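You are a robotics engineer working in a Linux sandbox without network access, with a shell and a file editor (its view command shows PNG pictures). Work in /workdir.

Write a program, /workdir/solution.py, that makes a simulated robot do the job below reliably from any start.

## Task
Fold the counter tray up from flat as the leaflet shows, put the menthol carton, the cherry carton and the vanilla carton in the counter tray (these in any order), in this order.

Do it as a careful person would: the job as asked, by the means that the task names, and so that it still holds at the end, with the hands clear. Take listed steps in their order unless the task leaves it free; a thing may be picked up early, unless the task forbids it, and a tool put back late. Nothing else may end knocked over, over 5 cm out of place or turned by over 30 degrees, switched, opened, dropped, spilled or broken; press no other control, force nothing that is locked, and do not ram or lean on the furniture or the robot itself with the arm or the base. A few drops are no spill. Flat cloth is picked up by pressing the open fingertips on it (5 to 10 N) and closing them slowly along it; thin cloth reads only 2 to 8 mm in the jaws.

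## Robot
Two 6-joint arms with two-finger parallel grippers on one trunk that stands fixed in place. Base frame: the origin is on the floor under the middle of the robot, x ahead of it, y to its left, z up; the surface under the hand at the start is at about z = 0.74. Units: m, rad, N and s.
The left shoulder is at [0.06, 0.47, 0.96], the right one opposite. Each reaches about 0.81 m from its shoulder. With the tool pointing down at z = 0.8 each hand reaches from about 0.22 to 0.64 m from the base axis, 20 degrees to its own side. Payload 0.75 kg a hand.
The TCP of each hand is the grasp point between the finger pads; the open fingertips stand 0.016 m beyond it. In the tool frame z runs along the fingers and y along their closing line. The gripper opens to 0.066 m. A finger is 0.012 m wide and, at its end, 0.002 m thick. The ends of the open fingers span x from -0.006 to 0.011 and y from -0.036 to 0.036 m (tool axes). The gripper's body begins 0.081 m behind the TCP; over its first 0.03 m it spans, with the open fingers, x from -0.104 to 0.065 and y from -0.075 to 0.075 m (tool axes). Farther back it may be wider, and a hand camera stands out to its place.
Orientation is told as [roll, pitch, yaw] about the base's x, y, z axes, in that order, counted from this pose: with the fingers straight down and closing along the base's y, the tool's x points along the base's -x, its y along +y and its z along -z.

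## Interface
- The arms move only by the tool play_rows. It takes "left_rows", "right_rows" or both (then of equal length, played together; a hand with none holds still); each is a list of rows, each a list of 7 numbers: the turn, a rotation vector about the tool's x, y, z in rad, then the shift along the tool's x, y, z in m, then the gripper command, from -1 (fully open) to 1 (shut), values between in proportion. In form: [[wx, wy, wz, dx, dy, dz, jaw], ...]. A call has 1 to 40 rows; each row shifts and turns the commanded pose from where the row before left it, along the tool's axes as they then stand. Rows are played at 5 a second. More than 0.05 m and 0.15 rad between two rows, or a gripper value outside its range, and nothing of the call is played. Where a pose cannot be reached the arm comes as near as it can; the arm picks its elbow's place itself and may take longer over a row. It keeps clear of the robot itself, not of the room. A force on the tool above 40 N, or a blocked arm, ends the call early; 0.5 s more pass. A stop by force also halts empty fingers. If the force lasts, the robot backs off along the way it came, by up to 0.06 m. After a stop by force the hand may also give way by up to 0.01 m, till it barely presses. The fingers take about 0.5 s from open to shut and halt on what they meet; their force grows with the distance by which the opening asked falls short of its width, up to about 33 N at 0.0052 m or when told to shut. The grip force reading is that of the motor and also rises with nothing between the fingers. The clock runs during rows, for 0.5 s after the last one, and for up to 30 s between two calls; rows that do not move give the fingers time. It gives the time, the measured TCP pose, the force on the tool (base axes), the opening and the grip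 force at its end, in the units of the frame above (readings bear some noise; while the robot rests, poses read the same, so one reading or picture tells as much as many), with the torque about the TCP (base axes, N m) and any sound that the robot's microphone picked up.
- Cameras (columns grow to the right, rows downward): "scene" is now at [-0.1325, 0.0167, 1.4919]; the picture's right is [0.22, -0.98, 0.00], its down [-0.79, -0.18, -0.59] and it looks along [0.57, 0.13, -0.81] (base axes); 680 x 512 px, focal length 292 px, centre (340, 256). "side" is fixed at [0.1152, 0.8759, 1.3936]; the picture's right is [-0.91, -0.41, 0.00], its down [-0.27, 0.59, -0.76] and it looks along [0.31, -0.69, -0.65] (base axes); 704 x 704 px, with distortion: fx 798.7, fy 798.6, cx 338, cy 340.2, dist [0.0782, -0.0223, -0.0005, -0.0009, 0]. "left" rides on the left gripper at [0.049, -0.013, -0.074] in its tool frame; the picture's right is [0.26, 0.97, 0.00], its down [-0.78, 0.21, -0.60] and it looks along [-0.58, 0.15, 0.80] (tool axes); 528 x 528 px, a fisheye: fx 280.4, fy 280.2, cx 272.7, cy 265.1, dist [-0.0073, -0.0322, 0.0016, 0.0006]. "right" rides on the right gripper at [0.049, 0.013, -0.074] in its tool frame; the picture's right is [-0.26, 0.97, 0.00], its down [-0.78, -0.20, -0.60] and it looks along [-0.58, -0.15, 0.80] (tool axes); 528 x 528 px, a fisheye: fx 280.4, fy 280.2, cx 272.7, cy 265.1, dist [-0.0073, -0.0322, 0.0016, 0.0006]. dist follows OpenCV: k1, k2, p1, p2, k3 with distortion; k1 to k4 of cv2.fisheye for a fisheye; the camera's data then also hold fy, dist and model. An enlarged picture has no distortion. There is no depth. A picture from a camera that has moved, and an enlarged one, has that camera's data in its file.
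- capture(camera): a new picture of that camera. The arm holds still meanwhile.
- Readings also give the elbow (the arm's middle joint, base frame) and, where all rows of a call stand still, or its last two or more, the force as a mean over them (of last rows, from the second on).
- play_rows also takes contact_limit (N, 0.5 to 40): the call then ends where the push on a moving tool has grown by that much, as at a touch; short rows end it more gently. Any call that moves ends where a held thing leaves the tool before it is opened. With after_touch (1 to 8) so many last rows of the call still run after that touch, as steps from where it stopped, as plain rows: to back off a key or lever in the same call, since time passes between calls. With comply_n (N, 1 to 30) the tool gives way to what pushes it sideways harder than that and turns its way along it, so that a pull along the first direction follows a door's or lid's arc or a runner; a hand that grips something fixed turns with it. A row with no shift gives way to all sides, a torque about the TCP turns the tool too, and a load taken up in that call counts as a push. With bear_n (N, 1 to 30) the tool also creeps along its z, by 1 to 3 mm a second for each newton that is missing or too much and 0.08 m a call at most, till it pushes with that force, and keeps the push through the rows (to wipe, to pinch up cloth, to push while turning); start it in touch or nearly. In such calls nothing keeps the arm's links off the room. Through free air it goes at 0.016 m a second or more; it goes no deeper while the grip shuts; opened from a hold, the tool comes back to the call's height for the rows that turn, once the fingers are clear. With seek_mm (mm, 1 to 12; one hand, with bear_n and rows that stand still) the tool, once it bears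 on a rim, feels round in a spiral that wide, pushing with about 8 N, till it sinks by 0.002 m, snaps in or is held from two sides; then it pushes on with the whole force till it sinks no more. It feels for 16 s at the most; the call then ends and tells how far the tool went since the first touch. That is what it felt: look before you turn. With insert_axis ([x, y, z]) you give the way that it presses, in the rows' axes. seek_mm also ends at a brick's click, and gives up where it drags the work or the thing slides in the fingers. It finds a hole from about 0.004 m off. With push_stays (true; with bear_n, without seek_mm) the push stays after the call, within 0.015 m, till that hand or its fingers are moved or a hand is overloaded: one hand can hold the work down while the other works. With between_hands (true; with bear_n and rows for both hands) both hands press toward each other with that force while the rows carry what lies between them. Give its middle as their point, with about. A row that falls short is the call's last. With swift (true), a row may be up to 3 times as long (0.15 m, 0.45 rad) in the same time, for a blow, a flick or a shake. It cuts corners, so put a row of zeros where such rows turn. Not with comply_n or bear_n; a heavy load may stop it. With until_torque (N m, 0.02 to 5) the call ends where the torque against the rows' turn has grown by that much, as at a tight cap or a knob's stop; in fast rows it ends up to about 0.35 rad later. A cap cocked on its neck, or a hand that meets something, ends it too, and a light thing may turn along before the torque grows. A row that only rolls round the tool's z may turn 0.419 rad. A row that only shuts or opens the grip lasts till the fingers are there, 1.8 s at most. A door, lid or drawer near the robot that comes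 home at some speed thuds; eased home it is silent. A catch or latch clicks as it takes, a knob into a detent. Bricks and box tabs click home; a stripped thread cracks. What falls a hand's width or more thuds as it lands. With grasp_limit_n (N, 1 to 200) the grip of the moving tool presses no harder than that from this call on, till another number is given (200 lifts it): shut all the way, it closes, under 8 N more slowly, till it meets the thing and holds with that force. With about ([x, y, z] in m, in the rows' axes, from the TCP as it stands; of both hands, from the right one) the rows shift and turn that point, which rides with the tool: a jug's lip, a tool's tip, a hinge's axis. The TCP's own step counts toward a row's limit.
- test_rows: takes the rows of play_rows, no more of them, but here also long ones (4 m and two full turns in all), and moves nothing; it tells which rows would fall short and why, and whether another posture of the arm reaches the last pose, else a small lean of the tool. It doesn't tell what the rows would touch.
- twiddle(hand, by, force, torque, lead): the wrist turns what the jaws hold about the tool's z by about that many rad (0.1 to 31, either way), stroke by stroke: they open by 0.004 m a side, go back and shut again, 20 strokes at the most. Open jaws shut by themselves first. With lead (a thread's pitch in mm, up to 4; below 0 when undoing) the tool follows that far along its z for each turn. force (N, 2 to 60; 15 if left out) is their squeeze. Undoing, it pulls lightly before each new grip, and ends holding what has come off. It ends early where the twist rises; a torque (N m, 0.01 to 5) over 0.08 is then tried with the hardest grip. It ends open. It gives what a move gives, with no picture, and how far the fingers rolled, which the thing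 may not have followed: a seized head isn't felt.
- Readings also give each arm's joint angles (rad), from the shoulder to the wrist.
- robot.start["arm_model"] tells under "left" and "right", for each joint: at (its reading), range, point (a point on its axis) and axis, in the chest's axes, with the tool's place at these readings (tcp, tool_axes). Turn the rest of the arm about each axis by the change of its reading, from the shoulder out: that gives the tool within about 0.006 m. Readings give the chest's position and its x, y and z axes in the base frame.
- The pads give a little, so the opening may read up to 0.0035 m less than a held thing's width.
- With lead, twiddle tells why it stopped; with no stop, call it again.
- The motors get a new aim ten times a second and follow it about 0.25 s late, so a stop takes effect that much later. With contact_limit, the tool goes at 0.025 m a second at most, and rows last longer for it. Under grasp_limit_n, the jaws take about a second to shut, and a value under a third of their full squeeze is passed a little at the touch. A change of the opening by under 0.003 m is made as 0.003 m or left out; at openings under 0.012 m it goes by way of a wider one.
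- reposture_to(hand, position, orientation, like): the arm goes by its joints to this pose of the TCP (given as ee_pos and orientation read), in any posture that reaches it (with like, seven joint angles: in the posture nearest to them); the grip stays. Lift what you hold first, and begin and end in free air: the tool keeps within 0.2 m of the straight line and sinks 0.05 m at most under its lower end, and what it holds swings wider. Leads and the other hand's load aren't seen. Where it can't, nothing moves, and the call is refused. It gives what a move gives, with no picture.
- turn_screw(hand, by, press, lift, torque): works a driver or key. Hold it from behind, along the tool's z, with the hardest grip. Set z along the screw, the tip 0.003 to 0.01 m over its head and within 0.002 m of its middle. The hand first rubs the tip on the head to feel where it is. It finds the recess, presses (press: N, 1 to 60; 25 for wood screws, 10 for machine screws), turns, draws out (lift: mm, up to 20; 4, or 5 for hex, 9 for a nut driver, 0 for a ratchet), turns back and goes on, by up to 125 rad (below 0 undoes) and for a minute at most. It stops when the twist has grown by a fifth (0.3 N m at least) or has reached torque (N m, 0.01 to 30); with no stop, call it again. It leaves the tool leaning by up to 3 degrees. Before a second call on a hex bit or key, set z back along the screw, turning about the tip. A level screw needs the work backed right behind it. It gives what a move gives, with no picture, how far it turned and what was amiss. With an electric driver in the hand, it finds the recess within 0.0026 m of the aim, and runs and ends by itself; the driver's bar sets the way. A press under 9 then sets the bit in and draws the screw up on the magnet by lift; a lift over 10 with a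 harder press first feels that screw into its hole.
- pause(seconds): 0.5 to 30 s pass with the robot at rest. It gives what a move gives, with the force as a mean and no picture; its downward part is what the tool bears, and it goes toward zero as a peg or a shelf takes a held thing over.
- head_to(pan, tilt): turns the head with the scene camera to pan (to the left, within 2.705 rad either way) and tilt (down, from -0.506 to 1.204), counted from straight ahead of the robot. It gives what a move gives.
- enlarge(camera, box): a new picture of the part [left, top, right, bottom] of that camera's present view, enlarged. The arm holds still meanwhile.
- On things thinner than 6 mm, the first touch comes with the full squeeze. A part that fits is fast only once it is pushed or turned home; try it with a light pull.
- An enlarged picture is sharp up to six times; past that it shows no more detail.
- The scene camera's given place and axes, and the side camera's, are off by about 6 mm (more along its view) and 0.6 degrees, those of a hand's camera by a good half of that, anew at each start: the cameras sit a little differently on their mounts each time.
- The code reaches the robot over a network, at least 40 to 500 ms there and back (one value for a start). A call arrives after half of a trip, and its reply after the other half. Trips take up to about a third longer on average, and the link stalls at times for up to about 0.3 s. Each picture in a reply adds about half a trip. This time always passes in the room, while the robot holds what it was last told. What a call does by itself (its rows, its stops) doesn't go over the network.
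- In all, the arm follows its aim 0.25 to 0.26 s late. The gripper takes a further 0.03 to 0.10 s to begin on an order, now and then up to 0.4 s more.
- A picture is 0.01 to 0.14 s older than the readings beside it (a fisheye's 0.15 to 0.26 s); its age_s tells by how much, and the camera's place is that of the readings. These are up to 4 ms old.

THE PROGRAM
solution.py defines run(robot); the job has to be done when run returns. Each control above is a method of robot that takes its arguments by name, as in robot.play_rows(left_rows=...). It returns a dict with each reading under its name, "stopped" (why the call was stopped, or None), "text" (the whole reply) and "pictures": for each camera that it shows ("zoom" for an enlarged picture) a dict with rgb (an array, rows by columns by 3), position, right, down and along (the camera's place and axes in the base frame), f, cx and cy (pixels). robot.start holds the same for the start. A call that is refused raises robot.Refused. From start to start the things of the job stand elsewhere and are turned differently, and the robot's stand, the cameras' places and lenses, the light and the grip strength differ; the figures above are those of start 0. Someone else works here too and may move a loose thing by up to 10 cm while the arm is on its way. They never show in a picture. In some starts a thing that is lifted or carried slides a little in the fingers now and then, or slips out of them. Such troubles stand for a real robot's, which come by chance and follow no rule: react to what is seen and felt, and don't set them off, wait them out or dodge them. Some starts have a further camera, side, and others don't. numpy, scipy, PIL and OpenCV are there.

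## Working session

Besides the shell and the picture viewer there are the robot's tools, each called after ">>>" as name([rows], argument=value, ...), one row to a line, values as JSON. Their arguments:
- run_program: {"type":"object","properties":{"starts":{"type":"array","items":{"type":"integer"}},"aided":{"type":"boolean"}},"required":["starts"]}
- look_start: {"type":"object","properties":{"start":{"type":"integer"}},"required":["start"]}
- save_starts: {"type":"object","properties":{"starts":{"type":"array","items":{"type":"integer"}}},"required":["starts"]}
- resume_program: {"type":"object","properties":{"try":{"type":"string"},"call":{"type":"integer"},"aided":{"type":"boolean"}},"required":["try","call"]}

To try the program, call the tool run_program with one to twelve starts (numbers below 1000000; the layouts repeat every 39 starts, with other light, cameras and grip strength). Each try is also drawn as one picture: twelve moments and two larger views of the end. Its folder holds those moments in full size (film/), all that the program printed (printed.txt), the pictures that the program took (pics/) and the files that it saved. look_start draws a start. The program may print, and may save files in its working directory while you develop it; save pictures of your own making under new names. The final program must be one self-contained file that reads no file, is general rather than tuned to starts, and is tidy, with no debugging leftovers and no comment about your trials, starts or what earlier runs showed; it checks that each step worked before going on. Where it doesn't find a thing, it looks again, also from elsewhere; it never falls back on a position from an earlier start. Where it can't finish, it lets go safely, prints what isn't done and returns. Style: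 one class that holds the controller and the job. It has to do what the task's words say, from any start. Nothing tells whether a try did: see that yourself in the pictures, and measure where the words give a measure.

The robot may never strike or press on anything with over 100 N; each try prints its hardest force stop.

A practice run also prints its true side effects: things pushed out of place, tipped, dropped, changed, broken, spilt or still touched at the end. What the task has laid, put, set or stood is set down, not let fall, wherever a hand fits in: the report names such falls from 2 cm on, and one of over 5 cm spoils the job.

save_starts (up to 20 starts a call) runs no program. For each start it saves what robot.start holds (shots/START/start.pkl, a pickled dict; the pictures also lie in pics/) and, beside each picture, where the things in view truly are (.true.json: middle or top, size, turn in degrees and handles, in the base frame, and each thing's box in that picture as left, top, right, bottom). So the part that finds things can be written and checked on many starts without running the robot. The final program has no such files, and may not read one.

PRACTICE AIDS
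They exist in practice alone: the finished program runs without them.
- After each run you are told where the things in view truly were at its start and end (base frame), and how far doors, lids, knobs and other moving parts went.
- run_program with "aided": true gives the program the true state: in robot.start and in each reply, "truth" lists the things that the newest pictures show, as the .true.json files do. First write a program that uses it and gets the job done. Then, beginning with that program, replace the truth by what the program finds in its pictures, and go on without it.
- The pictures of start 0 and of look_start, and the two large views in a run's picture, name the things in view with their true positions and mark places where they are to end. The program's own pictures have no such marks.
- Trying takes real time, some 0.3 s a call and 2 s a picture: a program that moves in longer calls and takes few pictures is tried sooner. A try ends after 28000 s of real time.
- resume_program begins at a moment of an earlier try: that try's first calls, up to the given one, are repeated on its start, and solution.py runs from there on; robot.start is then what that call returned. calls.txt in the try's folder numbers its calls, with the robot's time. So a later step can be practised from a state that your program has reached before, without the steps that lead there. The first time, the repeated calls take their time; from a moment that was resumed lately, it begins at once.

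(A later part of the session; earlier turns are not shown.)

```bash
cd /workdir && cat src/b_vision.py; cat dev.py; cat mk2.py
```

```text
# ---------------------------------------------------------------------------------------------
# Seeing. A camera is a pair: its position and its axes (right, down, along) as columns.

# Tests on (green - red) and (blue - green), as shares of the brightness, with the table as white.
CARTON_COLOURS = {'menthol': lambda green, blue: (green > 0.06) & (blue < 0.015 - 0.2 * green),
                  'cherry': lambda green, blue: (green < -0.08) & (blue > -0.03),
                  'vanilla': lambda green, blue: (np.abs(green + 0.03) < 0.06) & (blue < -0.08)}


def camera_of(picture):
    axes = np.column_stack([picture['right'], picture['down'], picture['along']])
    return np.array(picture['position'], float), Rotation.from_matrix(axes).as_matrix()


def moved(camera, change):
    return camera[0] + change[:3], turn(change[3:6]) @ camera[1]


def project(picture, camera, points):
    seen = (points - camera[0]) @ camera[1]
    flat, depth = seen[..., :2], seen[..., 2:]
    if picture.get('model') == 'fisheye':
        radius = np.linalg.norm(flat, axis=-1, keepdims=True) + 1e-12
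        angle = np.minimum(np.arctan2(radius, depth), 1.4)
        flat = flat / radius * angle * np.polyval([*picture['dist'][::-1], 1], angle ** 2)
    else:
        flat = flat / depth
    return flat * [picture['f'], picture.get('fy', picture['f'])] + [picture['cx'], picture['cy']]


def sample(image, pixels):
    pixels = pixels.astype('f4')
    return cv2.remap(image.astype('f4'), pixels[..., 0], pixels[..., 1], cv2.INTER_LINEAR)


def table_grid(centre, half, step):
    xs, ys = (middle + np.arange(-round(h / step), round(h / step) + 1) * step for middle, h in zip(centre, half))
    return np.stack(np.meshgrid(xs, ys, [TABLE], indexing='ij'), -1)[:, :, 0]


def shadow(eye, points):
    """Where the rays from eye through points meet the table."""
    return eye + (points - eye) * (eye[2] - TABLE) / (eye[2] - points[..., 2:])


def disc(radius):
    return cv2.getStructuringElement(cv2.MORPH_ELLIPSE, (2 * radius + 1,) * 2)


def opened(mask, radius):
    return cv2.morphologyEx(mask.astype('u1'), cv2.MORPH_OPEN, disc(radius)) > 0


def grown(mask, radius):
    return cv2.dilate(mask.astype('u1'), disc(radius)) > 0


def blobs(mask, least):
    labels, _ = ndimage.label(mask)
    sizes = np.bincount(labels.ravel())[1:]
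    return [labels == k + 1 for k in np.argsort(-sizes) if sizes[k] >= least]


def read_colours(picture, camera):
    """The picture, with its colours balanced on the table top and sorted into kinds."""
    rgb = cv2.GaussianBlur(picture['rgb'].astype('f4'), (0, 0), 0.8)
    table = sample(rgb, project(picture, camera, table_grid((0.42, 0), (0.14, 0.55), 0.005))).reshape(-1, 3)
    table = table[table.sum(1) > 0.75 * np.percentile(table.sum(1), 98)]
    red, green, blue = np.moveaxis(rgb / np.maximum(np.median(table, 0), 1), 2, 0)
    total = red + green + blue + 0.05
    view = dict(picture, level=green - red, light=total / 3, green=(green - red) / total, blue=(blue - green) / total)
    view['teal'] = (view['green'] > 0.1) & (view['blue'] > -0.025)
    bare = (view['light'] > 0.45) & (np.abs(view['green']) < 0.1) & (np.abs(view['blue']) < 0.045)
    view['clear'] = ~grown(opened(~view['teal'] & ~bare, 4), 2)
    view['evidence'] = np.where(view['teal'], 1, -1) * view['clear']
    return view


def render(eye, grid, state, panels, behind=None):
    """Depth and teal of these panels along the rays to a table grid, drawn over an earlier result."""
    depth, teal = [a.copy() for a in behind or (np.full(grid.shape[:2], np.inf), np.zeros(grid.shape[:2], bool))]
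    for panel in panels:
        origin, axes = place(panel, state)
        cells = (shadow(eye, origin + panel.corners @ axes.T) - grid[0, 0])[:, :2] / (grid[1, 1] - grid[0, 0])[:2]
        low, high = np.maximum([cells.min(0) - 3, cells.max(0) + 4], 0).astype(int)
        window = np.s_[low[0]:high[0], low[1]:high[1]]
        shape = depth[window].shape
        near, colour = (a.reshape(shape) for a in cast(eye, grid[window].reshape(-1, 3), state, [panel]))
        teal[window] = np.where(near < depth[window], colour, teal[window])
        depth[window] = np.minimum(near, depth[window])
    return depth, teal


def search_tray(view, camera, state, reach, yaws):
    """The state with the tray moved to where its outline matches best within reach of where it is."""
    step = 0.003
    small = table_grid(state[:2], (0.27, 0.27), step)
    large = table_grid(state[:2], 0.27 + np.asarray(reach), step)
    evidence = sample(view['evidence'], project(view, camera, large))
    best = (-np.inf, None)
    for yaw in yaws:
        trial = np.r_[state[:2], yaw, state[3:]]
        covered = np.isfinite(render(camera[0], small, trial, PANELS)[0])
        scores = cv2.matchTemplate(evidence, (1.5 * covered - 0.5 * grown(covered, 5)).astype('f4'), cv2.TM_CCORR)
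        _, score, _, (column, row) = cv2.minMaxLoc(scores)
        if score > best[0]:
            trial[:2] += large[row, column, :2] - small[0, 0, :2]
            best = score, trial
    return best[1]


def rolled(bend):
    """How a bend of an end flap is shared by its top crease and its inner crease."""
    top = min(max(bend - 13, bend / 2), 90)
    return top, bend - top


def fold_options(state):
    """The folds that each part may have come to. A wall never falls far back, and an end hides its ears."""
    options = {('wall', sv): np.arange(max(state[FOLD['wall', sv]] - 20, 0), 112, 2) for sv in SIGNS}
    for su in SIGNS:
        if state[FOLD['outer', su]] < 15:
            options.update({('ear', su, sv): np.arange(-70, 124, 3) for sv in SIGNS})
        options['outer', su] = [(outer, *rolled(bend)) for outer in range(0, 96, 6) for bend in range(0, 181, 12)]
    return options


def scan_folds(view, camera, state, parts):
    """The state with each of these parts set, in turn, to that of its folds which matches the picture best."""
    grid = table_grid(state[:2] + [0.03, 0], (0.24, 0.28), 0.0015)
    evidence = sample(view['evidence'], project(view, camera, grid))
    state = state.copy()
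    for part, options in parts.items():
        columns = [FOLD[name, part[1]] for name in ('outer', 'top', 'inner')] if part[0] == 'outer' else [FOLD[part]]
        moving = [panel for panel in PANELS if part in panel.creases]
        rest = render(camera[0], grid, state, [panel for panel in PANELS if part not in panel.creases])
        options, scores = [state[columns].copy(), *options], []
        for option in options:
            state[columns] = option
            scores.append(evidence[render(camera[0], grid, state, moving, rest)[1]].sum())
        scores[0] += 20
        state[columns] = options[np.argmax(scores)]
    return state


def step_along(image, pixels, normals, reach, least, accept):
    """Where the image falls most steeply along each normal, among the places that accept allows."""
    steps = np.arange(-reach - 4, reach + 4.1, 0.5)
    line = pixels[:, None] + steps[:, None] * normals[:, None]
    profile, steps = sample(image, line), steps[8:-8]
    fall = (profile[:, 6:-10] - profile[:, 10:-6]) * accept(line[:, 3:-13], line[:, 16:])
    peak = np.argmax(fall * (1 - 0.3 * np.abs(steps) / reach), 1)
    rows, around = np.arange(len(peak))[:, None], np.clip(peak, 2, len(steps) - 3)[:, None] + np.arange(-2, 3)
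    weights = np.maximum(fall[rows, around] - 0.6 * fall[rows, around].max(1, keepdims=True), 0) + 1e-9
    offsets = (weights * steps[around]).sum(1) / weights.sum(1)
    return pixels + offsets[:, None] * normals, fall[rows[:, 0], peak] > least


def edge_normals(pixels, along, outward):
    """Unit normals of edges in a picture, from points a little along each edge and a little outside it."""
    normals = unit(along - pixels)[:, ::-1] * [1, -1]
    return normals * np.sign(((outward - pixels) * normals).sum(1, keepdims=True))


def settle(distances, change, spread, scale):
    """Robust Gauss-Newton steps on distances(change) with a prior; gives the change and its information."""
    free = np.flatnonzero(spread)
    start = distances(change)
    slopes = np.column_stack([(distances(change + 1e-3 * spread * (np.arange(len(spread)) == k)) - start) / 1e-3
                              for k in free]) / scale
    change, step = change.copy(), np.zeros(len(free))
    for _ in range(5):
        misses = start / scale + slopes @ step
        weighted = slopes.T / (1 + misses ** 2)
        information = weighted @ slopes + np.eye(len(free))
        step -= np.linalg.solve(information, weighted @ misses + change[free] / spread[free] + step)
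    change[free] += step * spread[free]
    return change, information / np.outer(spread[free], spread[free]), np.abs(misses) * scale


def fit_edges(view, camera, state, spread, reaches):
    """Refine the camera (six numbers) and the tray's state, each within its spread, on the teal edges."""
    change = np.zeros(len(spread))
    for reach in reaches:
        lens, now = moved(camera, change), state + change[6:]
        points, tangents = edge_points(now)
        aside = unit(np.cross(tangents, points - lens[0])) * 0.0007
        (depth_a, teal_a), (depth_b, teal_b) = (cast(lens[0], points + s * aside, now, PANELS) for s in SIGNS)
        pixels = project(view, lens, points)
        hidden_by = (1 - np.minimum(depth_a, depth_b)) * np.linalg.norm(points - lens[0], axis=1)
        kept = (teal_a != teal_b) & (hidden_by < 0.003) & (sample(view['clear'], pixels[None])[0] > 0.99)
        if kept.sum() < 20:
            return SimpleNamespace(camera=camera, state=state, count=0, share=0)
        outward = points + aside * np.where(teal_a, -1, 1)[:, None]
        normals = edge_normals(*(project(view, lens, p[kept]) for p in (points, points + 1e-3 * tangents, outward)))
        targets, found = step_along(
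            view['level'], pixels[kept], normals, reach, 0.05,
            lambda inner, outer: (sample(view['teal'], inner) > 0.5) & (sample(view['clear'], outer) > 0.99))
        # The outside of a crease is rounded, so its outline lies a little within the slabs.
        inset = (points - outward) * ON_CREASE[:, None]

        def distances(change):
            now = project(view, moved(camera, change), (edge_points(state + change[6:])[0] + inset)[kept])
            return ((now - targets) * normals).sum(1)[found]

        change, information, misses = settle(distances, change, spread, max(0.6, reach / 5))
    count = (misses < 1.3).sum()
    return SimpleNamespace(camera=moved(camera, change), state=state + change[6:], information=information,
                           count=count, share=count / kept.sum())


def spread_of(camera=(0, 0), pose=(0, 0), folds=0):
    """How far a fit may move the camera's place and aim, the tray's place and yaw, and the folds."""
    return np.r_[np.repeat(camera, 3), pose[0], pose[0], pose[1], np.full(len(FOLD), folds)]


def fit_tray(view, camera, state, loose, refolded):
    """Fit the tray's pose and its loose creases to a picture: once as if it had moved, once as if it had been folded."""
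    parts = {part: options for part, options in fold_options(state).items() if refolded and part in loose}
    fits, free = [], np.array([crease in loose for crease in FOLD])
    for start in [state] + [scan_folds(view, camera, state, parts)] * bool(parts):
        start = search_tray(view, camera, start, (0.12, 0.12), start[2] + np.arange(-24, 25, 4))
        fit = fit_edges(view, camera, start, spread_of(pose=(0.01, 3), folds=1 * free), (12, 8, 5))
        for _ in range(2):
            start, settled = scan_folds(view, camera, fit.state, parts), fit.state
            fit = fit_edges(view, camera, start, spread_of(pose=(0.005, 2), folds=3 * free), (7, 5, 3, 3))
            if np.abs(start - settled).max() < 5:
                break
        fits.append(fit)
    return max(fits, key=lambda fit: fit.count * fit.share)


def fit_mount(picture, gap, mount):
    """How a hand's camera truly sits on the tool, from the outline of the open fingers in its picture."""
    edges = [((0.008, gap / 2 + 0.0021), (0.204, 0.422, -1), np.linspace(0.003, 0.028, 12), 1),
             ((0.008, gap / 2), (-1, 0, 0), np.linspace(0.002, 0.008, 5), -1),
             ((-0.0018, gap / 2), (-0.352, 0.096, -1), np.linspace(0.004, 0.05, 12), -1)]
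    points, along, outward = np.array([
        (np.array([*corner, 0.01575]) + k * np.array(way) + 1e-4 * np.array([(0, 0, 0), way, out * Y])) * [1, side, 1]
        for side in SIGNS for corner, way, places, out in edges for k in places]).swapaxes(0, 1)
    light = cv2.GaussianBlur(picture['rgb'].astype('f4').max(2), (0, 0), 0.7)
    change = np.zeros(6)
    for reach in (25, 20, 12, 8, 4, 3):
        pixels = [project(picture, moved(mount, change), p) for p in (points, along, outward)]
        normals = edge_normals(*pixels)
        targets, found = step_along(-light, pixels[0], normals, reach, 15, lambda inner, _: sample(light, inner) < 75)
        change, information, _ = settle(
            lambda change: ((project(picture, moved(mount, change), points) - targets) * normals).sum(1)[found],
            change, np.array([0.005, 0.004, 0.006, 0.004, 0.004, 0.004]), max(0.5, reach / 8))
    return change, information


def map_table(view, camera):
    """How much room each place on the table top has, and the front corners of the leaflet's stand if it is seen."""
    step = 0.004
    grid = table_grid((0.55, 0), (0.4, 0.72), step)
    pixels = project(view, camera, grid)
    light, green, blue = (cv2.GaussianBlur(sample(view[k], pixels), (0, 0), 1) for k in ('light', 'green', 'blue'))
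    middle = (np.abs(grid - [0.41, 0, TABLE]) < [0.06, 0.4, 1]).all(2)
    top = (light > 0.6) & (np.abs(green) < 0.02) & (np.abs(blue) < 0.02) & middle
    for _ in range(3):
        trend = [grid @ np.linalg.lstsq(grid[top], tint[top], rcond=None)[0] for tint in (green, blue)]
        top = (light > 0.55) & (np.abs(green - trend[0]) < 0.012) & (np.abs(blue - trend[1]) < 0.011)
        top = np.any([blob for blob in blobs(opened(top, 2), 100) if (blob & middle).any()], 0)
    extent = cv2.fillConvexPoly(np.zeros(top.shape, 'u1'), cv2.convexHull(np.argwhere(top)[:, ::-1].astype('i4')), 1) > 0
    paper = opened((light > 0.55) & (blue - trend[1] > 0.011) & (np.abs(green) < 0.06), 1) & ~grown(~extent, 4)
    corners = None
    for blob in blobs(opened(ndimage.binary_fill_holes(grown(paper, 1)), 4), 600)[:1]:
        points = grid[blob & paper]
        corners = np.array([points[np.argmin(points @ [1, side * 0.7, 0])] for side in SIGNS])
        extent &= ~grown(blob, 2)
    return SimpleNamespace(grid=grid, step=step, room=step * ndimage.distance_transform_edt(extent), stand=corners)


def find_carton(view, camera, grid, name, allowed):
    """x, y, yaw of the carton whose outline best explains a patch of its colour, or None."""
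    step = grid[1, 0, 0] - grid[0, 0, 0]
    pixels = project(view, camera, grid)
    mask = sample(CARTON_COLOURS[name](view['green'], view['blue']) & (view['light'] > 0.12), pixels) > 0.5
    mask = opened(mask, 1)
    ways = np.array([(cosd(a), sind(a), 0) for a in range(0, 360, 10)]).T
    best = (np.inf, None)
    for blob in blobs(grown(mask, round(0.004 / step)), 0.002 / step ** 2)[:6]:
        points = grid[blob & mask]
        bounds = (points @ ways).max(0) + step / 2
        middle = points.mean(0) + (camera[0] - points.mean(0)) * CARTON[2] / 2 / (camera[0][2] - TABLE)
        if not allowed(middle):
            continue

        def misses(pose):
            return ((shadow(camera[0], carton_corners(pose)) @ ways).max(0) - bounds) / 0.002

        for yaw in range(0, 180, 30):
            fit = least_squares(misses, [*middle[:2], yaw], loss='soft_l1', x_scale=[0.001, 0.001, 2])
            if fit.cost < min(best[0], 110):
                best = fit.cost, fit.x
    return best[1]


import pickle, time, traceback, sys as _sys
np.set_printoptions(precision=1, suppress=True, linewidth=220)
_LOG = open('log.txt', 'w')
def print(*a):
    __import__('builtins').print(*a, file=_LOG, flush=True)
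def _caller():
    f = _sys._getframe(2); names = []
    while f and f.f_code.co_name != 'run':
        if f.f_code.co_name not in ('play', 'wrapped'): names.append(f.f_code.co_name)
        f = f.f_back
    return '<'.join(names[:2])
def loose_of(T, done):
    L = set()
    if 'folded' in done: return L
    if T.get(('crack',)): L.add(('wall', -1))
    if T.get(('raise_near_wall',)): L.add(('wall', 1))
    for s in SIGNS:
        if T.get(('crease_wall', s)): L |= {('ear', u, s) for u in SIGNS}
        if T.get(('raise_end', s)): L |= {(n, s) for n in ('outer', 'top', 'inner')}
    return L
class Done(BaseException): pass
class Dev(TrayJob):
    n = 0; truth = None; t = 0
    def note(self, reply):
        if reply is not self.robot.start: self.n += 1
        self.t = reply.get('t', self.t)
        if reply.get('truth'): self.truth = {**(self.truth or {}), **{t['name']: t for t in reply['truth']}}
        for l in reply['text'].split('\n'):
            if not l.startswith(('t:', 'left_', 'right_', 'chest', 'head pan', 'left joints allow', 'right joints allow', 'taken', 'stops so far')) and 'times; it has' not in l and reply is not self.robot.start: print('   >>', l[:160])
        if 'left_force' in reply: self.F = {s: np.array(reply[HAND[s] + '_force']) for s in SIGNS}
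        return super().note(reply)
    def tru(self):
        T = self.truth
        if not T or 'counter tray' not in T: return ''
        t = T['counter tray']; o = f"({t['centre'][0]*1e3:.0f},{t['centre'][1]*1e3:.0f},{t['yaw']%180:.0f},t{t['tilt']})"
        for n in sorted(T):
            if 'now' in T[n] and abs(T[n]['now']) > 1.5: o += ' ' + ''.join(w[0] for w in n.split()[2:]) + f"={T[n]['now']:.0f}"
        return o
    def play(self, paths, free=False, **kw):
        who = _caller()
        if SPLIT and not free and who.split('<')[0] in SPLIT and max(map(len, paths.values())) > SPLIT[who.split('<')[0]]:
            m = SPLIT[who.split('<')[0]]
            for k in range(0, max(map(len, paths.values())), m): self.logged(who, {s: (p[k:k + m] or p[-1:]) for s, p in paths.items()}, free, **kw)
            return
        self.logged(who, paths, free, **kw)
    def logged(self, who, paths, free, **kw):
        try: TrayJob.play(self, paths, free, **kw)
        finally:
            o = f'  {self.n} {who}'
            for s in paths:
                a = self.arms[s]; h = self.here(s); tip = (local(self.tray, a.aim.tip) if self.tray is not None else a.aim.tip) * 1e3
                o += f" {HAND[s][0]}@{tip.round().astype(int).tolist()} e{(h.position - a.aim.position) * 1e3} F{self.F[s].round().astype(int).tolist()} g{a.gap * 1e3:.0f}".replace(', ', ',')
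            if not who.startswith('travel') or max(np.linalg.norm(self.here(s).position - self.arms[s].aim.position) for s in paths) > 0.003: print(o, '' if free else self.tru())
            if who.split('<')[0] in PICS and not free and 'side' in self.robot.start['pictures']: self.note(self.robot.capture(camera='side'))
    def look_at_tray(self, folds_too=False):
        before = self.tray.copy(); ok = super().look_at_tray(folds_too); s = self.tray
        v, cam = self.seen_last
        pickle.dump(dict(jpg=cv2.imencode('.png', v['rgb'])[1], meta={k: x for k, x in v.items() if not (isinstance(x, np.ndarray) and x.ndim > 1)}, cam=cam, before=before, after=s.copy(), truth=self.truth, folds_too=folds_too, done=set(self.done), loose=set(self.loose)), open(f'look_{self.n}.pkl', 'wb'))
        names = 'bw fw rbe rfe lbe lfe row rwt riw low lwt liw'.split()
        print(' LOOK' if folds_too else '  look', self.n, ok, f"({s[0]*1e3:.1f},{s[1]*1e3:.1f},{s[2]:.1f})", ' '.join(f'{n}={a:.1f}' for n, a in zip(names, s[3:]) if abs(a) > 2.5 and folds_too), '| true', self.tru() if folds_too else self.tru().split(' ')[0])
        return ok
    def head_view(self, *a):
        self.seen_last = super().head_view(*a); return self.seen_last
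    def sight(self, side, view, camera):
        k = len(self.sightings); super().sight(side, view, camera)
        print('  sight', side, (self.sightings[-1].camera[0] - camera[0]) * 1e3 if len(self.sightings) > k else 'none')
    def calibrate(self, stage, count):
        super().calibrate(stage, count)
        print('  cal', [np.degrees(a.offsets) for a in self.arms.values()], self.scene_change * 1e3)
    def next_step(self):
        step = super().next_step()
        cs = ' '.join(f"{n[0]}({p[0]*1e3:.0f},{p[1]*1e3:.0f},{p[2]%180:.0f})" for n, p in self.cartons.items())
        if cs != getattr(self, 'cs', '') and (not step or step[0].__name__ in ('calibrate', 'put_aside', 'put_in', 'move_tray', 'seek_carton')): print('  cartons', cs, 'unseen', self.unseen, 'stand', None if self.table.stand is None else self.table.stand[:, :2].ravel() * 100, 'bench', self.bench if self.bench is None else self.bench * [1e3, 1e3, 1])
        self.cs = cs
        print('STEP', self.n, f't={self.t:.0f} real={time.time() - T0:.0f}', step and (step[0].__name__, *step[1:]))
        self.steps = getattr(self, 'steps', 0) + 1
        if step and (step[0].__name__ in UNTIL or self.steps > MAXSTEPS): raise Done
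        return step
    def survey(self):
        d = {k: v for k, v in vars(self).items() if k not in ('robot', 'last_view', 'steps', 'seen_last')}
        d['scene'] = {**d['scene'], 'rgb': np.zeros(d['scene']['rgb'].shape[:2] + (0,))}; d['table'] = None; d['tries'] = {(k[0].__name__, *k[1:]): n for k, n in self.tries.items()}
        pickle.dump(d, open(f'state_{self.n}.pkl', 'wb')); print('MARK', self.n)
        super().survey()
    def wake(self):
        if STATE is None: return super().wake()
        vars(self).update(STATE); self.loose = STATE.get('loose', loose_of(STATE['tries'], STATE['done'])); self.tries = Counter({(getattr(self, k[0]), *k[1:]): n for k, n in STATE['tries'].items()})
def run(robot):
    global T0; T0 = time.time()
    try: Dev(robot).run()
    except Done: pass
    except Exception: print(traceback.format_exc())
import sys,base64,glob,argparse
ap=argparse.ArgumentParser(); ap.add_argument('-r',nargs=2); ap.add_argument('-u',default=''); ap.add_argument('-m',type=int,default=99); ap.add_argument('-s',default=''); ap.add_argument('-p',default=''); ap.add_argument('-f',action='store_true'); ap.add_argument('-x'); a=ap.parse_args()
src=''.join(open(f).read() for f in sorted(glob.glob('src/*.py')))
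if not a.f:
    st='None'
    if a.r: st=f'pickle.loads(__import__("base64").b64decode({base64.b64encode(open(glob.glob(f"runs/{a.r[0]}*")[0]+f"/state_{a.r[1]}.pkl","rb").read())!r}))'
    src+=open('dev.py').read()+f"\nUNTIL={a.u.split(',')!r}\nMAXSTEPS={a.m}\nSPLIT={ {k.split(':')[0]:int(k.split(':')[1]) for k in a.s.split(',') if k}!r}\nPICS={a.p.split(',')!r}\n"+(open(a.x).read() if a.x else '')+f"STATE={st}\n"
compile(src,'solution.py','exec'); open('solution.py','w').write(src)
```

```bash
cd /workdir && ls runs | grep 095; cat seg.sh; echo; ./seg.sh runs/095_start7 120 200 | cut -c1-220
```

```text
095_start10
095_start12
095_start15
095_start20
095_start30
095_start38
095_start4
095_start6
095_start65
095_start7
095_start8
095_start9
#!/bin/bash
# seg.sh RUN FROM_MARK TO_MARK
sed -n "/^MARK $2\$/,/^MARK $3\$/p" runs/$1/log.txt | grep -v 'travel<\|^MARK' | grep -v "${4:-press<hold\|^  look.*True}" | sed -E 's/ [lr][bf]e=(8[0-9]|90)(\.[0-9])?//g' | cut -c1-175
sed: can't read runs/runs/095_start7/log.txt: No such file or directory
```

```bash
cd /workdir && ./seg.sh runs/095_start9 135 200 | cut -c1-220
```

```text
sed: can't read runs/runs/095_start9/log.txt: No such file or directory
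```

```bash
cd /workdir && grep -n 'STEP' runs/095_start7/log.txt | cut -c1-100 | head -40; 
```

```text
4:STEP 9 t=9 real=7 ('calibrate', 'rough', 4)
20:STEP 30 t=37 real=29 ('put_aside', 'menthol')
32:STEP 46 t=60 real=49 ('put_aside', 'vanilla')
44:STEP 62 t=88 real=69 ('move_tray',)
57:STEP 76 t=113 real=91 ('calibrate', 'squared', 9)
85:STEP 112 t=169 real=154 ('crack',)
103:STEP 131 t=201 real=180 ('raise_near_wall',)
122:STEP 151 t=244 real=211 ('scoop_wall', -1)
141:STEP 170 t=281 real=238 ('move_tray',)
153:STEP 183 t=306 real=254 ('move_tray',)
166:STEP 196 t=330 real=270 ('move_tray',)
177:STEP 209 t=354 real=283 ('move_tray',)
187:STEP 222 t=379 real=295 ('move_tray',)
199:STEP 235 t=404 real=309 ('move_tray',)
212:STEP 248 t=428 real=320 ('move_tray',)
224:STEP 261 t=452 real=332 ('move_tray',)
```

```bash
cd /workdir && grep -n 'STEP' runs/095_start9/log.txt | cut -c1-100 | head -20; 
```

```text
4:STEP 9 t=8 real=7 ('calibrate', 'rough', 4)
19:STEP 30 t=38 real=32 ('put_aside', 'menthol')
31:STEP 46 t=68 real=55 ('move_tray',)
44:STEP 59 t=93 real=72 ('move_tray',)
55:STEP 72 t=116 real=88 ('calibrate', 'squared', 9)
81:STEP 108 t=172 real=145 ('crack',)
100:STEP 129 t=204 real=173 ('raise_near_wall',)
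119:STEP 150 t=246 real=205 ('scoop_wall', -1)
137:STEP 169 t=281 real=227 ('move_tray',)
148:STEP 183 t=306 real=247 ('scoop_wall', -1)
165:STEP 202 t=341 real=272 ('move_tray',)
176:STEP 214 t=364 real=285 ('scoop_wall', -1)
191:STEP 231 t=400 real=306 ('crease_wall', -1)
209:STEP 252 t=449 real=334 ('crease_wall', -1)
225:STEP 270 t=486 real=352 ('crease_wall', -1)
239:STEP 288 t=523 real=369 ('crease_wall', -1)
254:STEP 307 t=561 real=388 ('crease_wall', 1)
273:STEP 329 t=612 real=416 ('crease_wall', 1)
289:STEP 348 t=650 real=434 ('crease_wall', 1)
303:STEP 366 t=687 real=453 ('crease_wall', 1)
```

```bash
cd /workdir && ./seg.sh 095_start7 146 204 xxxx| cut -c1-220
```

```text
 LOOK 151 True (400.0,-11.8,88.4) bw=65.7 fw=21.7 | true (397,0,89,t0) bw=22 fw=66
STEP 151 t=244 real=211 ('scoop_wall', -1)
  look 153 True (400.0,-11.7,88.4)  | true (397,0,89,t0)
  154 press<hold_down l@[32,-20,15] e[ 2.4 -2.3  2.6] F[-7,6,3] g0 
  155 press<hold_down l@[32,-20,6] e[ 1.3 -4.5  3.4] F[-4,4,3] g0 (397,0,89,t0) bw=22 fw=66
  156 press<hold_down l@[27,-21,9] e[-0.9  1.  -3.8] F[6,-4,12] g0 (397,0,89,t0) bw=22 fw=66
  157 press<hold_down l@[27,-21,9] e[-0.8  1.1 -3.9] F[5,-4,21] g0 (397,0,89,t0) bw=22 fw=66
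  look 158 True (400.1,-11.7,88.4)  | true (397,0,89,t0)
  160 go<work_wall r@[-28,-121,10] e[ 1.4 -1.3 -0.1] F[-9,-8,3] g60 
   >> stopped in row 18 (left hand): the force on the tool passed its limit at 40 N (the readings are from after the stop); the commanded pose is now the measured one
  163 scoop_wall<attempt r@[-28,-44,47] e[-0.1 -0.   0.2] F[3,1,0] g29 l@[27,-20,5] e[ 0.7 -1.6  1.3] F[-3,3,-2] g0 (369,7,79,t0) bw=46 fw=66
scoop_wall: the move was stopped (stopped in row 18 (left hand): the force on the tool passed its limit at 40 N (the readings are from after the stop); the commanded pose is n
  164 lift<recover l@[27,-20,87] e[-0.6 -2.9  0.7] F[1,-1,-4] g0 (369,7,79,t0) bw=46 fw=66
  165 lift<recover r@[-28,-44,129] e[ 0.4  0.4 -0.3] F[0,0,-5] g49 (369,7,79,t0) bw=46 fw=66
 LOOK 170 True (371.2,-4.7,78.7) bw=65.4 fw=48.1 | true (369,7,79,t0) bw=46 fw=66
  cartons m(409,359,179) c(638,-381,118) v(414,-420,179) unseen [] stand [ 62.2 -30.4  65.4  10.4] bench [395.   0.  90.]
STEP 170 t=281 real=238 ('move_tray',)
  look 172 True (371.2,-4.8,78.7)  | true (369,7,79,t0)
  173 press<drag_tray r@[0,0,13] e[-1.7 -1.4 -2.6] F[-4,-5,3] g0 
  174 press<drag_tray r@[0,0,4] e[-0.5  0.5  2.7] F[-3,-5,7] g0 (369,7,79,t0) bw=46 fw=66
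  175 press<drag_tray r@[0,1,7] e[ 0.3  0.6 -0.5] F[4,6,10] g0 (370,8,79,t0) bw=46 fw=66
  176 press<drag_tray r@[0,1,7] e[ 0.3  0.6 -0.4] F[4,7,12] g0 (370,8,79,t0) bw=46 fw=66
  177 drag_tray<move_tray r@[10,-22,7] e[-3.6 -2.7 -0.6] F[-9,-9,13] g0 (388,10,80,t0) bw=45 fw=66
  178 lift<drag_tray r@[10,-22,89] e[2.4 2.8 1.3] F[-1,0,-4] g0 (388,11,80,t0) bw=45 fw=66
 LOOK 183 True (390.1,-1.2,78.8) bw=65.2 fw=47.7 | true (388,11,80,t0) bw=45 fw=66
STEP 183 t=306 real=254 ('move_tray',)
  look 185 True (390.2,-1.2,78.8)  | true (388,11,80,t0)
  186 press<drag_tray r@[0,0,13] e[-1.2 -1.  -1.4] F[0,0,2] g0 
  187 press<drag_tray r@[0,0,4] e[-1.5 -0.6  2.4] F[-6,-8,10] g0 (389,12,80,t0) bw=45 fw=66
  188 press<drag_tray r@[-1,1,6] e[ 0.4  0.8 -0. ] F[2,4,9] g0 (389,13,80,t0) bw=45 fw=66
  189 press<drag_tray r@[-1,1,6] e[ 0.4  0.8 -0.2] F[8,12,13] g0 (389,13,80,t0) bw=45 fw=66
  190 drag_tray<move_tray r@[1,-3,6] e[-4.5 -1.1 -0.3] F[2,5,14] g0 (389,12,80,t0) bw=45 fw=66
  191 lift<drag_tray r@[1,-3,88] e[-1.8  1.1 -1.3] F[0,0,-5] g0 (389,12,80,t0) bw=45 fw=66
 LOOK 196 True (391.3,0.2,78.8) bw=65.2 fw=47.5 | true (389,12,80,t0) bw=45 fw=66
  cartons m(409,359,179) c(639,-381,118) v(414,-420,179) unseen [] stand [ 62.2 -30.4  65.4  10.4] bench [395.   0.  90.]
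STEP 196 t=330 real=270 ('move_tray',)
  look 198 True (391.4,0.2,78.8)  | true (389,12,80,t0)
  199 press<drag_tray l@[0,0,13] e[ 0.2 -0.4 -0.4] F[1,-1,3] g0 
  200 press<drag_tray l@[0,0,4] e[-0.3 -1.1 -0.4] F[0,3,4] g0 (390,11,80,t0) bw=45 fw=66
  201 press<drag_tray l@[-1,0,3] e[ 0.   0.1 -0.3] F[0,0,9] g0 (390,11,80,t0) bw=45 fw=66
  202 press<drag_tray l@[-1,0,3] e[ 0.1  0.2 -0.4] F[5,-7,17] g0 (390,11,80,t0) bw=45 fw=66
  203 drag_tray<move_tray l@[-1,-4,3] e[-3.6  0.2 -0.3] F[-2,4,14] g0 (390,11,80,t0) bw=45 fw=66
  204 lift<drag_tray l@[-1,-4,85] e[-2.7 -1.6 -0.6] F[0,0,-4] g0 (390,11,80,t0) bw=45 fw=66
```

```bash
cd /workdir && ./seg.sh 095_start9 145 226 xxxx| cut -c1-220
```

```text
 LOOK 150 True (393.4,1.5,87.9) bw=65.7 fw=22.2 | true (384,2,88,t0) bw=23 fw=67
STEP 150 t=246 real=205 ('scoop_wall', -1)
  look 152 True (393.4,1.5,87.9)  | true (384,2,88,t0)
  153 press<hold_down r@[-32,-20,15] e[-0.8 -0.2 -0.3] F[-5,-4,3] g0 
  154 press<hold_down r@[-32,-20,6] e[-0.6 -0.2  0.7] F[-4,-6,6] g0 (384,2,88,t0) bw=23 fw=66
  155 press<hold_down r@[-32,-19,6] e[-0.  -0.2 -0.3] F[7,8,14] g0 (384,2,88,t0) bw=23 fw=66
  156 press<hold_down r@[-32,-19,6] e[ 0.1 -0.3 -0.4] F[8,8,23] g0 (384,2,88,t0) bw=23 fw=66
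  look 157 True (393.6,1.6,87.9)  | true (384,2,88,t0)
  159 go<work_wall l@[28,-121,10] e[-1.3  0.7 -2. ] F[-9,8,3] g60 
   >> stopped in row 7 (right hand): the force on the tool passed its limit at 40 N (the readings are from after the stop); the commanded pose is now the measured one
  162 scoop_wall<attempt l@[24,-73,22] e[ 0.8 -0.3  0.6] F[6,-4,0] g53 r@[-32,-19,6] e[-0.  -0.4 -0. ] F[1,2,-2] g0 (377,2,89,t0) bw=23 fw=66
scoop_wall: the move was stopped (stopped in row 7 (right hand): the force on the tool passed its limit at 40 N (the readings are from after the stop); the commanded pose is n
  163 lift<recover l@[24,-73,104] e[-0.5  0.2 -0.2] F[-1,0,-5] g49 (373,2,90,t0) bw=23 fw=66
  164 lift<recover r@[-32,-19,88] e[-0.8 -2.5 -2.6] F[0,0,-4] g0 (373,2,90,t0) bw=23 fw=66
 LOOK 169 True (382.1,0.9,90.0) bw=65.3 fw=22.1 | true (373,2,90,t0) bw=23 fw=66
  cartons m(412,360,180) c(536,-283,161) v(322,-308,153) unseen [] stand [64.6 -4.4 68.2 36. ] bench [395.   0.  90.]
STEP 169 t=281 real=227 ('move_tray',)
  look 171 True (382.1,1.0,90.0)  | true (373,2,90,t0)
  172 press<drag_tray l@[0,0,13] e[-0.4  2.3 -0.7] F[0,1,4] g0 
  173 press<drag_tray l@[0,0,4] e[0.2 2.5 0.2] F[-7,10,7] g0 (374,1,90,t0) bw=23 fw=66
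  174 press<drag_tray l@[3,0,4] e[ 0.4 -1.2 -0.4] F[0,-1,9] g0 (375,0,90,t0) bw=23 fw=66
  175 press<drag_tray l@[3,0,4] e[ 0.4 -1.  -0.4] F[-1,2,10] g0 (374,0,90,t0) bw=23 fw=66
  176 press<drag_tray l@[3,0,4] e[ 0.4 -0.9 -0.5] F[-2,2,15] g0 (374,0,90,t0) bw=23 fw=66
  177 drag_tray<move_tray l@[2,-13,4] e[-5.7 -0.4 -0.5] F[-1,-2,21] g0 (381,0,90,t0) bw=23 fw=66
  178 lift<drag_tray l@[2,-13,86] e[-1.1 -3.5 -0.5] F[0,1,-5] g0 (381,-1,90,t0) bw=23 fw=66
 LOOK 183 True (389.9,-1.4,89.9) bw=65.4 fw=22.7 | true (381,-1,90,t0) bw=23 fw=66
STEP 183 t=306 real=247 ('scoop_wall', -1)
  look 185 True (389.9,-1.4,89.9)  | true (381,-1,90,t0)
  186 press<hold_down r@[-32,-20,15] e[-1.1 -1.6 -1.3] F[-6,-6,4] g0 
  187 press<hold_down r@[-32,-20,6] e[ 0.4 -1.5  0.9] F[-6,-6,5] g0 (381,0,90,t0) bw=23 fw=66
  188 press<hold_down r@[-34,-20,6] e[ 0.2 -0.1 -0.4] F[6,8,16] g0 (381,0,90,t0) bw=23 fw=66
  189 press<hold_down r@[-34,-20,6] e[ 0.1 -0.2 -0.4] F[7,7,22] g0 (381,0,90,t0) bw=23 fw=66
  look 190 True (390.4,-1.0,89.9)  | true (381,0,90,t0)
  192 go<work_wall l@[28,-121,10] e[ 1.5 -1.   2.9] F[-9,8,4] g60 
   >> stopped in row 7 (right hand): the force on the tool passed its limit at 40 N (the readings are from after the stop); the commanded pose is now the measured one
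  195 scoop_wall<attempt l@[22,-75,21] e[ 0.5 -0.6  0.1] F[6,-4,-1] g52 r@[-34,-20,6] e[-0.2 -0.3 -0.1] F[0,1,0] g0 (374,-2,91,t0) bw=23 fw=66
scoop_wall: the move was stopped (stopped in row 7 (right hand): the force on the tool passed its limit at 40 N (the readings are from after the stop); the commanded pose is n
  196 lift<recover l@[22,-75,103] e[-1.4 -0.9 -0.4] F[-1,0,-6] g49 (373,-2,91,t0) bw=23 fw=66
  197 lift<recover r@[-34,-20,88] e[ 0.3 -1.5 -2.2] F[-1,0,-5] g0 (373,-2,91,t0) bw=23 fw=66
 LOOK 202 True (382.1,-2.8,91.5) bw=65.2 fw=22.6 | true (373,-2,91,t0) bw=23 fw=66
STEP 202 t=341 real=272 ('move_tray',)
  look 204 True (382.1,-2.8,91.5)  | true (373,-2,91,t0)
  205 press<drag_tray r@[0,0,13] e[-1.6 -0.2 -1.5] F[2,2,3] g0 
  206 press<drag_tray r@[0,0,4] e[-1.6  0.7  0.6] F[-1,-1,6] g0 (373,-2,91,t0) bw=23 fw=66
  207 press<drag_tray r@[1,2,4] e[ 0.3  0.1 -0.4] F[4,4,15] g0 (373,-2,91,t0) bw=23 fw=66
  208 drag_tray<move_tray r@[3,-11,4] e[-5.1 -1.2 -0.2] F[-5,-6,13] g0 (380,0,91,t0) bw=23 fw=66
  209 lift<drag_tray r@[3,-11,86] e[-4.4  0.2 -3.7] F[-1,-1,-5] g0 (380,0,91,t0) bw=23 fw=66
 LOOK 214 True (389.3,-1.0,91.3) bw=65.2 fw=22.7 | true (380,0,91,t0) bw=23 fw=66
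STEP 214 t=364 real=285 ('scoop_wall', -1)
  look 216 True (389.3,-1.0,91.4)  | true (380,0,91,t0)
  217 press<hold_down r@[-32,-20,15] e[ 0.6 -2.9 -1.9] F[-7,-6,3] g0 
  218 press<hold_down r@[-32,-20,6] e[ 1.3 -0.5  0.7] F[-6,-6,5] g0 (380,0,91,t0) bw=23 fw=66
  219 press<hold_down r@[-32,-21,6] e[ 0.1 -0.1 -0.3] F[7,8,16] g0 (380,0,91,t0) bw=23 fw=66
  220 press<hold_down r@[-32,-21,6] e[ 0.1 -0.2 -0.3] F[3,6,20] g0 (380,0,91,t0) bw=23 fw=66
  221 press<hold_down r@[-32,-21,6] e[ 0.1 -0.2 -0.3] F[4,6,22] g0 (380,0,91,t0) bw=23 fw=66
  look 222 True (389.4,-0.9,91.4)  | true (380,0,91,t0)
  224 go<work_wall l@[28,-121,10] e[-1.6  1.2  0.2] F[-9,8,3] g60 
  225 scoop_wall<attempt l@[28,-103,29] e[ 3.  -0.3  1. ] F[-8,7,3] g49 r@[-33,-21,6] e[-0.1 -0.6 -0.3] F[8,5,24] g0 (380,0,91,t0) bw=48 fw=66
  226 lift<scoop_wall l@[28,-103,111] e[0.6 1.6 0.2] F[-1,1,-6] g49 r@[-33,-21,88] e[-1.  -0.4 -2.3] F[0,0,-6] g0 (380,-1,91,t0) bw=48 fw=66
```

```bash
cd /workdir && python3 mk2.py -r 095_start9 145 -s scoop_wall:1 -m 1 && grep -h 'scoop_wall<' runs/095_*/log.txt | grep -v lift | cut -c1-170
```

```text
  169 scoop_wall<attempt r@[-28,-103,29] e[-0.9  0.5 -0.6] F[-12,-9,2] g49 l@[30,-20,7] e[ 0.3  0.4 -0.3] F[8,-7,21] g0 (398,-9,93,t0) bw=66 fw=49
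  160 scoop_wall<attempt l@[28,-103,29] e[ 1.2  1.6 -0.9] F[-10,8,2] g49 r@[-28,-22,10] e[-1.  -1.6 -4.5] F[8,8,24] g0 (400,4,87,t0) bw=49 fw=67
  159 scoop_wall<attempt l@[25,-72,30] e[ 0.4  0.5 -0.1] F[6,-6,-2] g43 r@[-30,-21,6] e[ 0.3 -0.2  0.1] F[-4,-4,0] g0 (388,-8,95,t0) bw=24 fw=65
  176 scoop_wall<attempt l@[28,-103,29] e[ 0.5  0.1 -0.2] F[-8,8,2] g48 r@[-31,-20,6] e[ 0.1 -0.2 -0.7] F[4,5,20] g0 (387,-9,95,t0) bw=49 fw=65
  175 scoop_wall<attempt l@[28,-103,29] e[-2.1 -1.  -0.2] F[-11,7,2] g49 r@[-33,-16,5] e[-0.2 -0.4 -0.9] F[11,9,25] g0 (390,4,88,t0) bw=66 fw=47
  175 scoop_wall<attempt l@[21,-75,23] e[0.  0.2 0.2] F[4,-3,-1] g52 r@[-32,-17,6] e[-0.  -0.2 -0.1] F[0,0,-1] g0 (395,-12,91,t0) bw=24 fw=66
  193 scoop_wall<attempt l@[28,-103,29] e[ 1.6 -0.8  1.9] F[-12,9,3] g48 r@[-32,-19,6] e[-0.1 -0.  -0.6] F[5,4,23] g0 (393,-13,91,t0) bw=49 fw=66
  176 scoop_wall<attempt l@[28,-103,29] e[ 1.4 -0.7  1.7] F[-11,8,2] g48 r@[-29,-23,8] e[-0.1 -0.9 -2.4] F[5,4,25] g0 (390,1,88,t0) bw=67 fw=46
  157 scoop_wall<attempt l@[28,-103,29] e[ 1.2 -1.1  0.4] F[-11,10,2] g49 r@[-30,-23,8] e[-1.3 -1.5 -2. ] F[8,8,24] g0 (397,-4,87,t0) bw=48 fw=67
  158 scoop_wall<attempt l@[28,-103,29] e[-0.4 -0.1 -1.1] F[-10,8,2] g48 r@[-29,-20,7] e[-0.6 -1.4 -2.2] F[7,5,24] g0 (394,0,89,t0) bw=66 fw=48
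  160 scoop_wall<attempt l@[28,-103,29] e[-0.3  0.8  0.9] F[-8,5,2] g49 r@[-29,-22,8] e[-0.9 -1.7 -1.2] F[8,10,22] g0 (374,47,80,t0) bw=66 fw=47
  163 scoop_wall<attempt r@[-28,-44,47] e[-0.1 -0.   0.2] F[3,1,0] g29 l@[27,-20,5] e[ 0.7 -1.6  1.3] F[-3,3,-2] g0 (369,7,79,t0) bw=46 fw=66
  132 scoop_wall<attempt l@[28,-103,29] e[ 2.2 -1.5  0.9] F[-10,9,2] g49 r@[-32,-21,6] e[-0.1 -0.3 -0.7] F[6,6,21] g0 (395,-2,93,t0) bw=67 fw=46
  162 scoop_wall<attempt l@[24,-73,22] e[ 0.8 -0.3  0.6] F[6,-4,0] g53 r@[-32,-19,6] e[-0.  -0.4 -0. ] F[1,2,-2] g0 (377,2,89,t0) bw=23 fw=66
  195 scoop_wall<attempt l@[22,-75,21] e[ 0.5 -0.6  0.1] F[6,-4,-1] g52 r@[-34,-20,6] e[-0.2 -0.3 -0.1] F[0,1,0] g0 (374,-2,91,t0) bw=23 fw=66
  225 scoop_wall<attempt l@[28,-103,29] e[ 3.  -0.3  1. ] F[-8,7,3] g49 r@[-33,-21,6] e[-0.1 -0.6 -0.3] F[8,5,24] g0 (380,0,91,t0) bw=48 fw=66
```

>>> resume_program(try="095_start9", call=145, aided=true)

```text
start 9: the program ran to its end; ended at 299 s after 44 calls; force stops 0; side effects: none; picture: runs/098_start9/film.png
truly, at the start (base frame, m): counter tray middle [0.369, -0.022, 0.741], turned -112.0 degrees; menthol carton middle [0.416, 0.26, 0.762], turned -6.0 degrees; counter tray inside top [0.373, -0.023, 0.743], turned -112.0 degrees; cherry carton middle [0.524, -0.283, 0.762], turned -21.0 degrees; vanilla carton middle [0.312, -0.308, 0.762], turned -29.0 degrees; counter tray right back ear middle [0.398, -0.183, 0.741], turned to 0.0 degrees (shut 90.0, open 0.0); counter tray right wall top middle [0.306, -0.182, 0.741], turned to 0.0 degrees (shut 90.0, open 0.0); counter tray right outer wall middle [0.316, -0.154, 0.741], turned to 0.0 degrees (shut 90.0, open 0.0); counter tray right inner wall middle [0.295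, -0.209, 0.741], turned to 0.0 degrees (shut 90.0, open 0.0); counter tray front wall middle [0.287, 0.011, 0.741], turned to 0.0 degrees (shut 90.0, open 0.0); counter tray right front ear middle [0.237, -0.12, 0.741], turned to 0.0 degrees (shut 90.0, open 0.0); counter tray left front ear middle [0.339, 0.14, 0.741], turned to 0.0 degrees (shut 90.0, open 0.0); counter tray back wall middle [0.451, -0.054, 0.741], turned to 0.0 degrees (shut 90.0, open 0.0); counter tray left outer wall middle [0.421, 0.111, 0.741], turned to 0.0 degrees (shut 90.0, open 0.0); counter tray left wall top middle [0.432, 0.139, 0.741], turned to 0.0 degrees (shut 90.0, open 0.0); counter tray left inner wall middle [0.443, 0.166, 0.741], turned to 0.0 degrees (shut 90.0, open 0.0)
truly, at the end (base frame, m): counter tray middle [0.383, 0.002, 0.741], turned -92.0 degrees; menthol carton middle [0.404, 0.362, 0.762], turned -180.0 degrees; counter tray inside top [0.387, 0.001, 0.743], turned -92.0 degrees; cherry carton middle [0.524, -0.283, 0.762], turned -21.0 degrees; vanilla carton middle [0.312, -0.308, 0.762], turned -29.0 degrees; counter tray left inner wall middle [0.39, 0.203, 0.742], turned to -0.0 degrees (shut 90.0, open 0.0); counter tray right inner wall middle [0.376, -0.2, 0.743], turned to -0.0 degrees (shut 90.0, open 0.0); counter tray left wall top middle [0.389, 0.174, 0.742], turned to 0.3 degrees (shut 90.0, open 0.0); counter tray right wall top middle [0.377, -0.171, 0.742], turned to 0.5 degrees (shut 90.0, open 0.0); counter tray left front ear middle [0.316, 0.144, 0.765], turned to -0.2 degrees (shut 90.0, open 0.0); counter tray right front ear middle [0.306, -0.135, 0.765], turned to -0.2 degrees (shut 90.0, open 0.0); counter tray left outer wall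 middle [0.388, 0.144, 0.742], turned to 0.2 degrees (shut 90.0, open 0.0); counter tray right outer wall middle [0.378, -0.141, 0.742], turned to 0.6 degrees (shut 90.0, open 0.0); counter tray right back ear middle [0.455, -0.141, 0.761], turned to 0.1 degrees (shut 90.0, open 0.0); counter tray left back ear middle [0.465, 0.138, 0.761], turned to 0.2 degrees (shut 90.0, open 0.0)
truly, parts that move: counter tray right back ear turns from 90 (shut) to 0 (open) degrees: 0 at the start, 0 to 0.1 on the way, 0.1 at the end; counter tray right wall top turns from 90 (shut) to 0 (open) degrees: 0 at the start, 0 to 0.6 on the way, 0.5 at the end; counter tray right outer wall turns from 90 (shut) to 0 (open) degrees: 0 at the start, -0.1 to 2 on the way, 0.6 at the end; counter tray right inner wall turns from 90 (shut) to 0 (open) degrees: 0 at the start, 0 to 0 on the way, -0 at the end; counter tray front wall turns from 90 (shut) to 0 (open) degrees: 0 at the start, 0 to 131.5 on the way, 66.4 at the end; counter tray right front ear turns from 90 (shut) to 0 (open) degrees: 0 at the start, -0.2 to 0.1 on the way, -0.2 at the end; counter tray left front ear turns from 90 (shut) to 0 (open) degrees: 0 at the start, -0.2 to 0.1 on the way, -0.2 at the end; counter tray back wall turns from 90 (shut) to 0 (open) degrees: 0 at the start, 0 to 104.2 on the way, 51.7 at the end
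```

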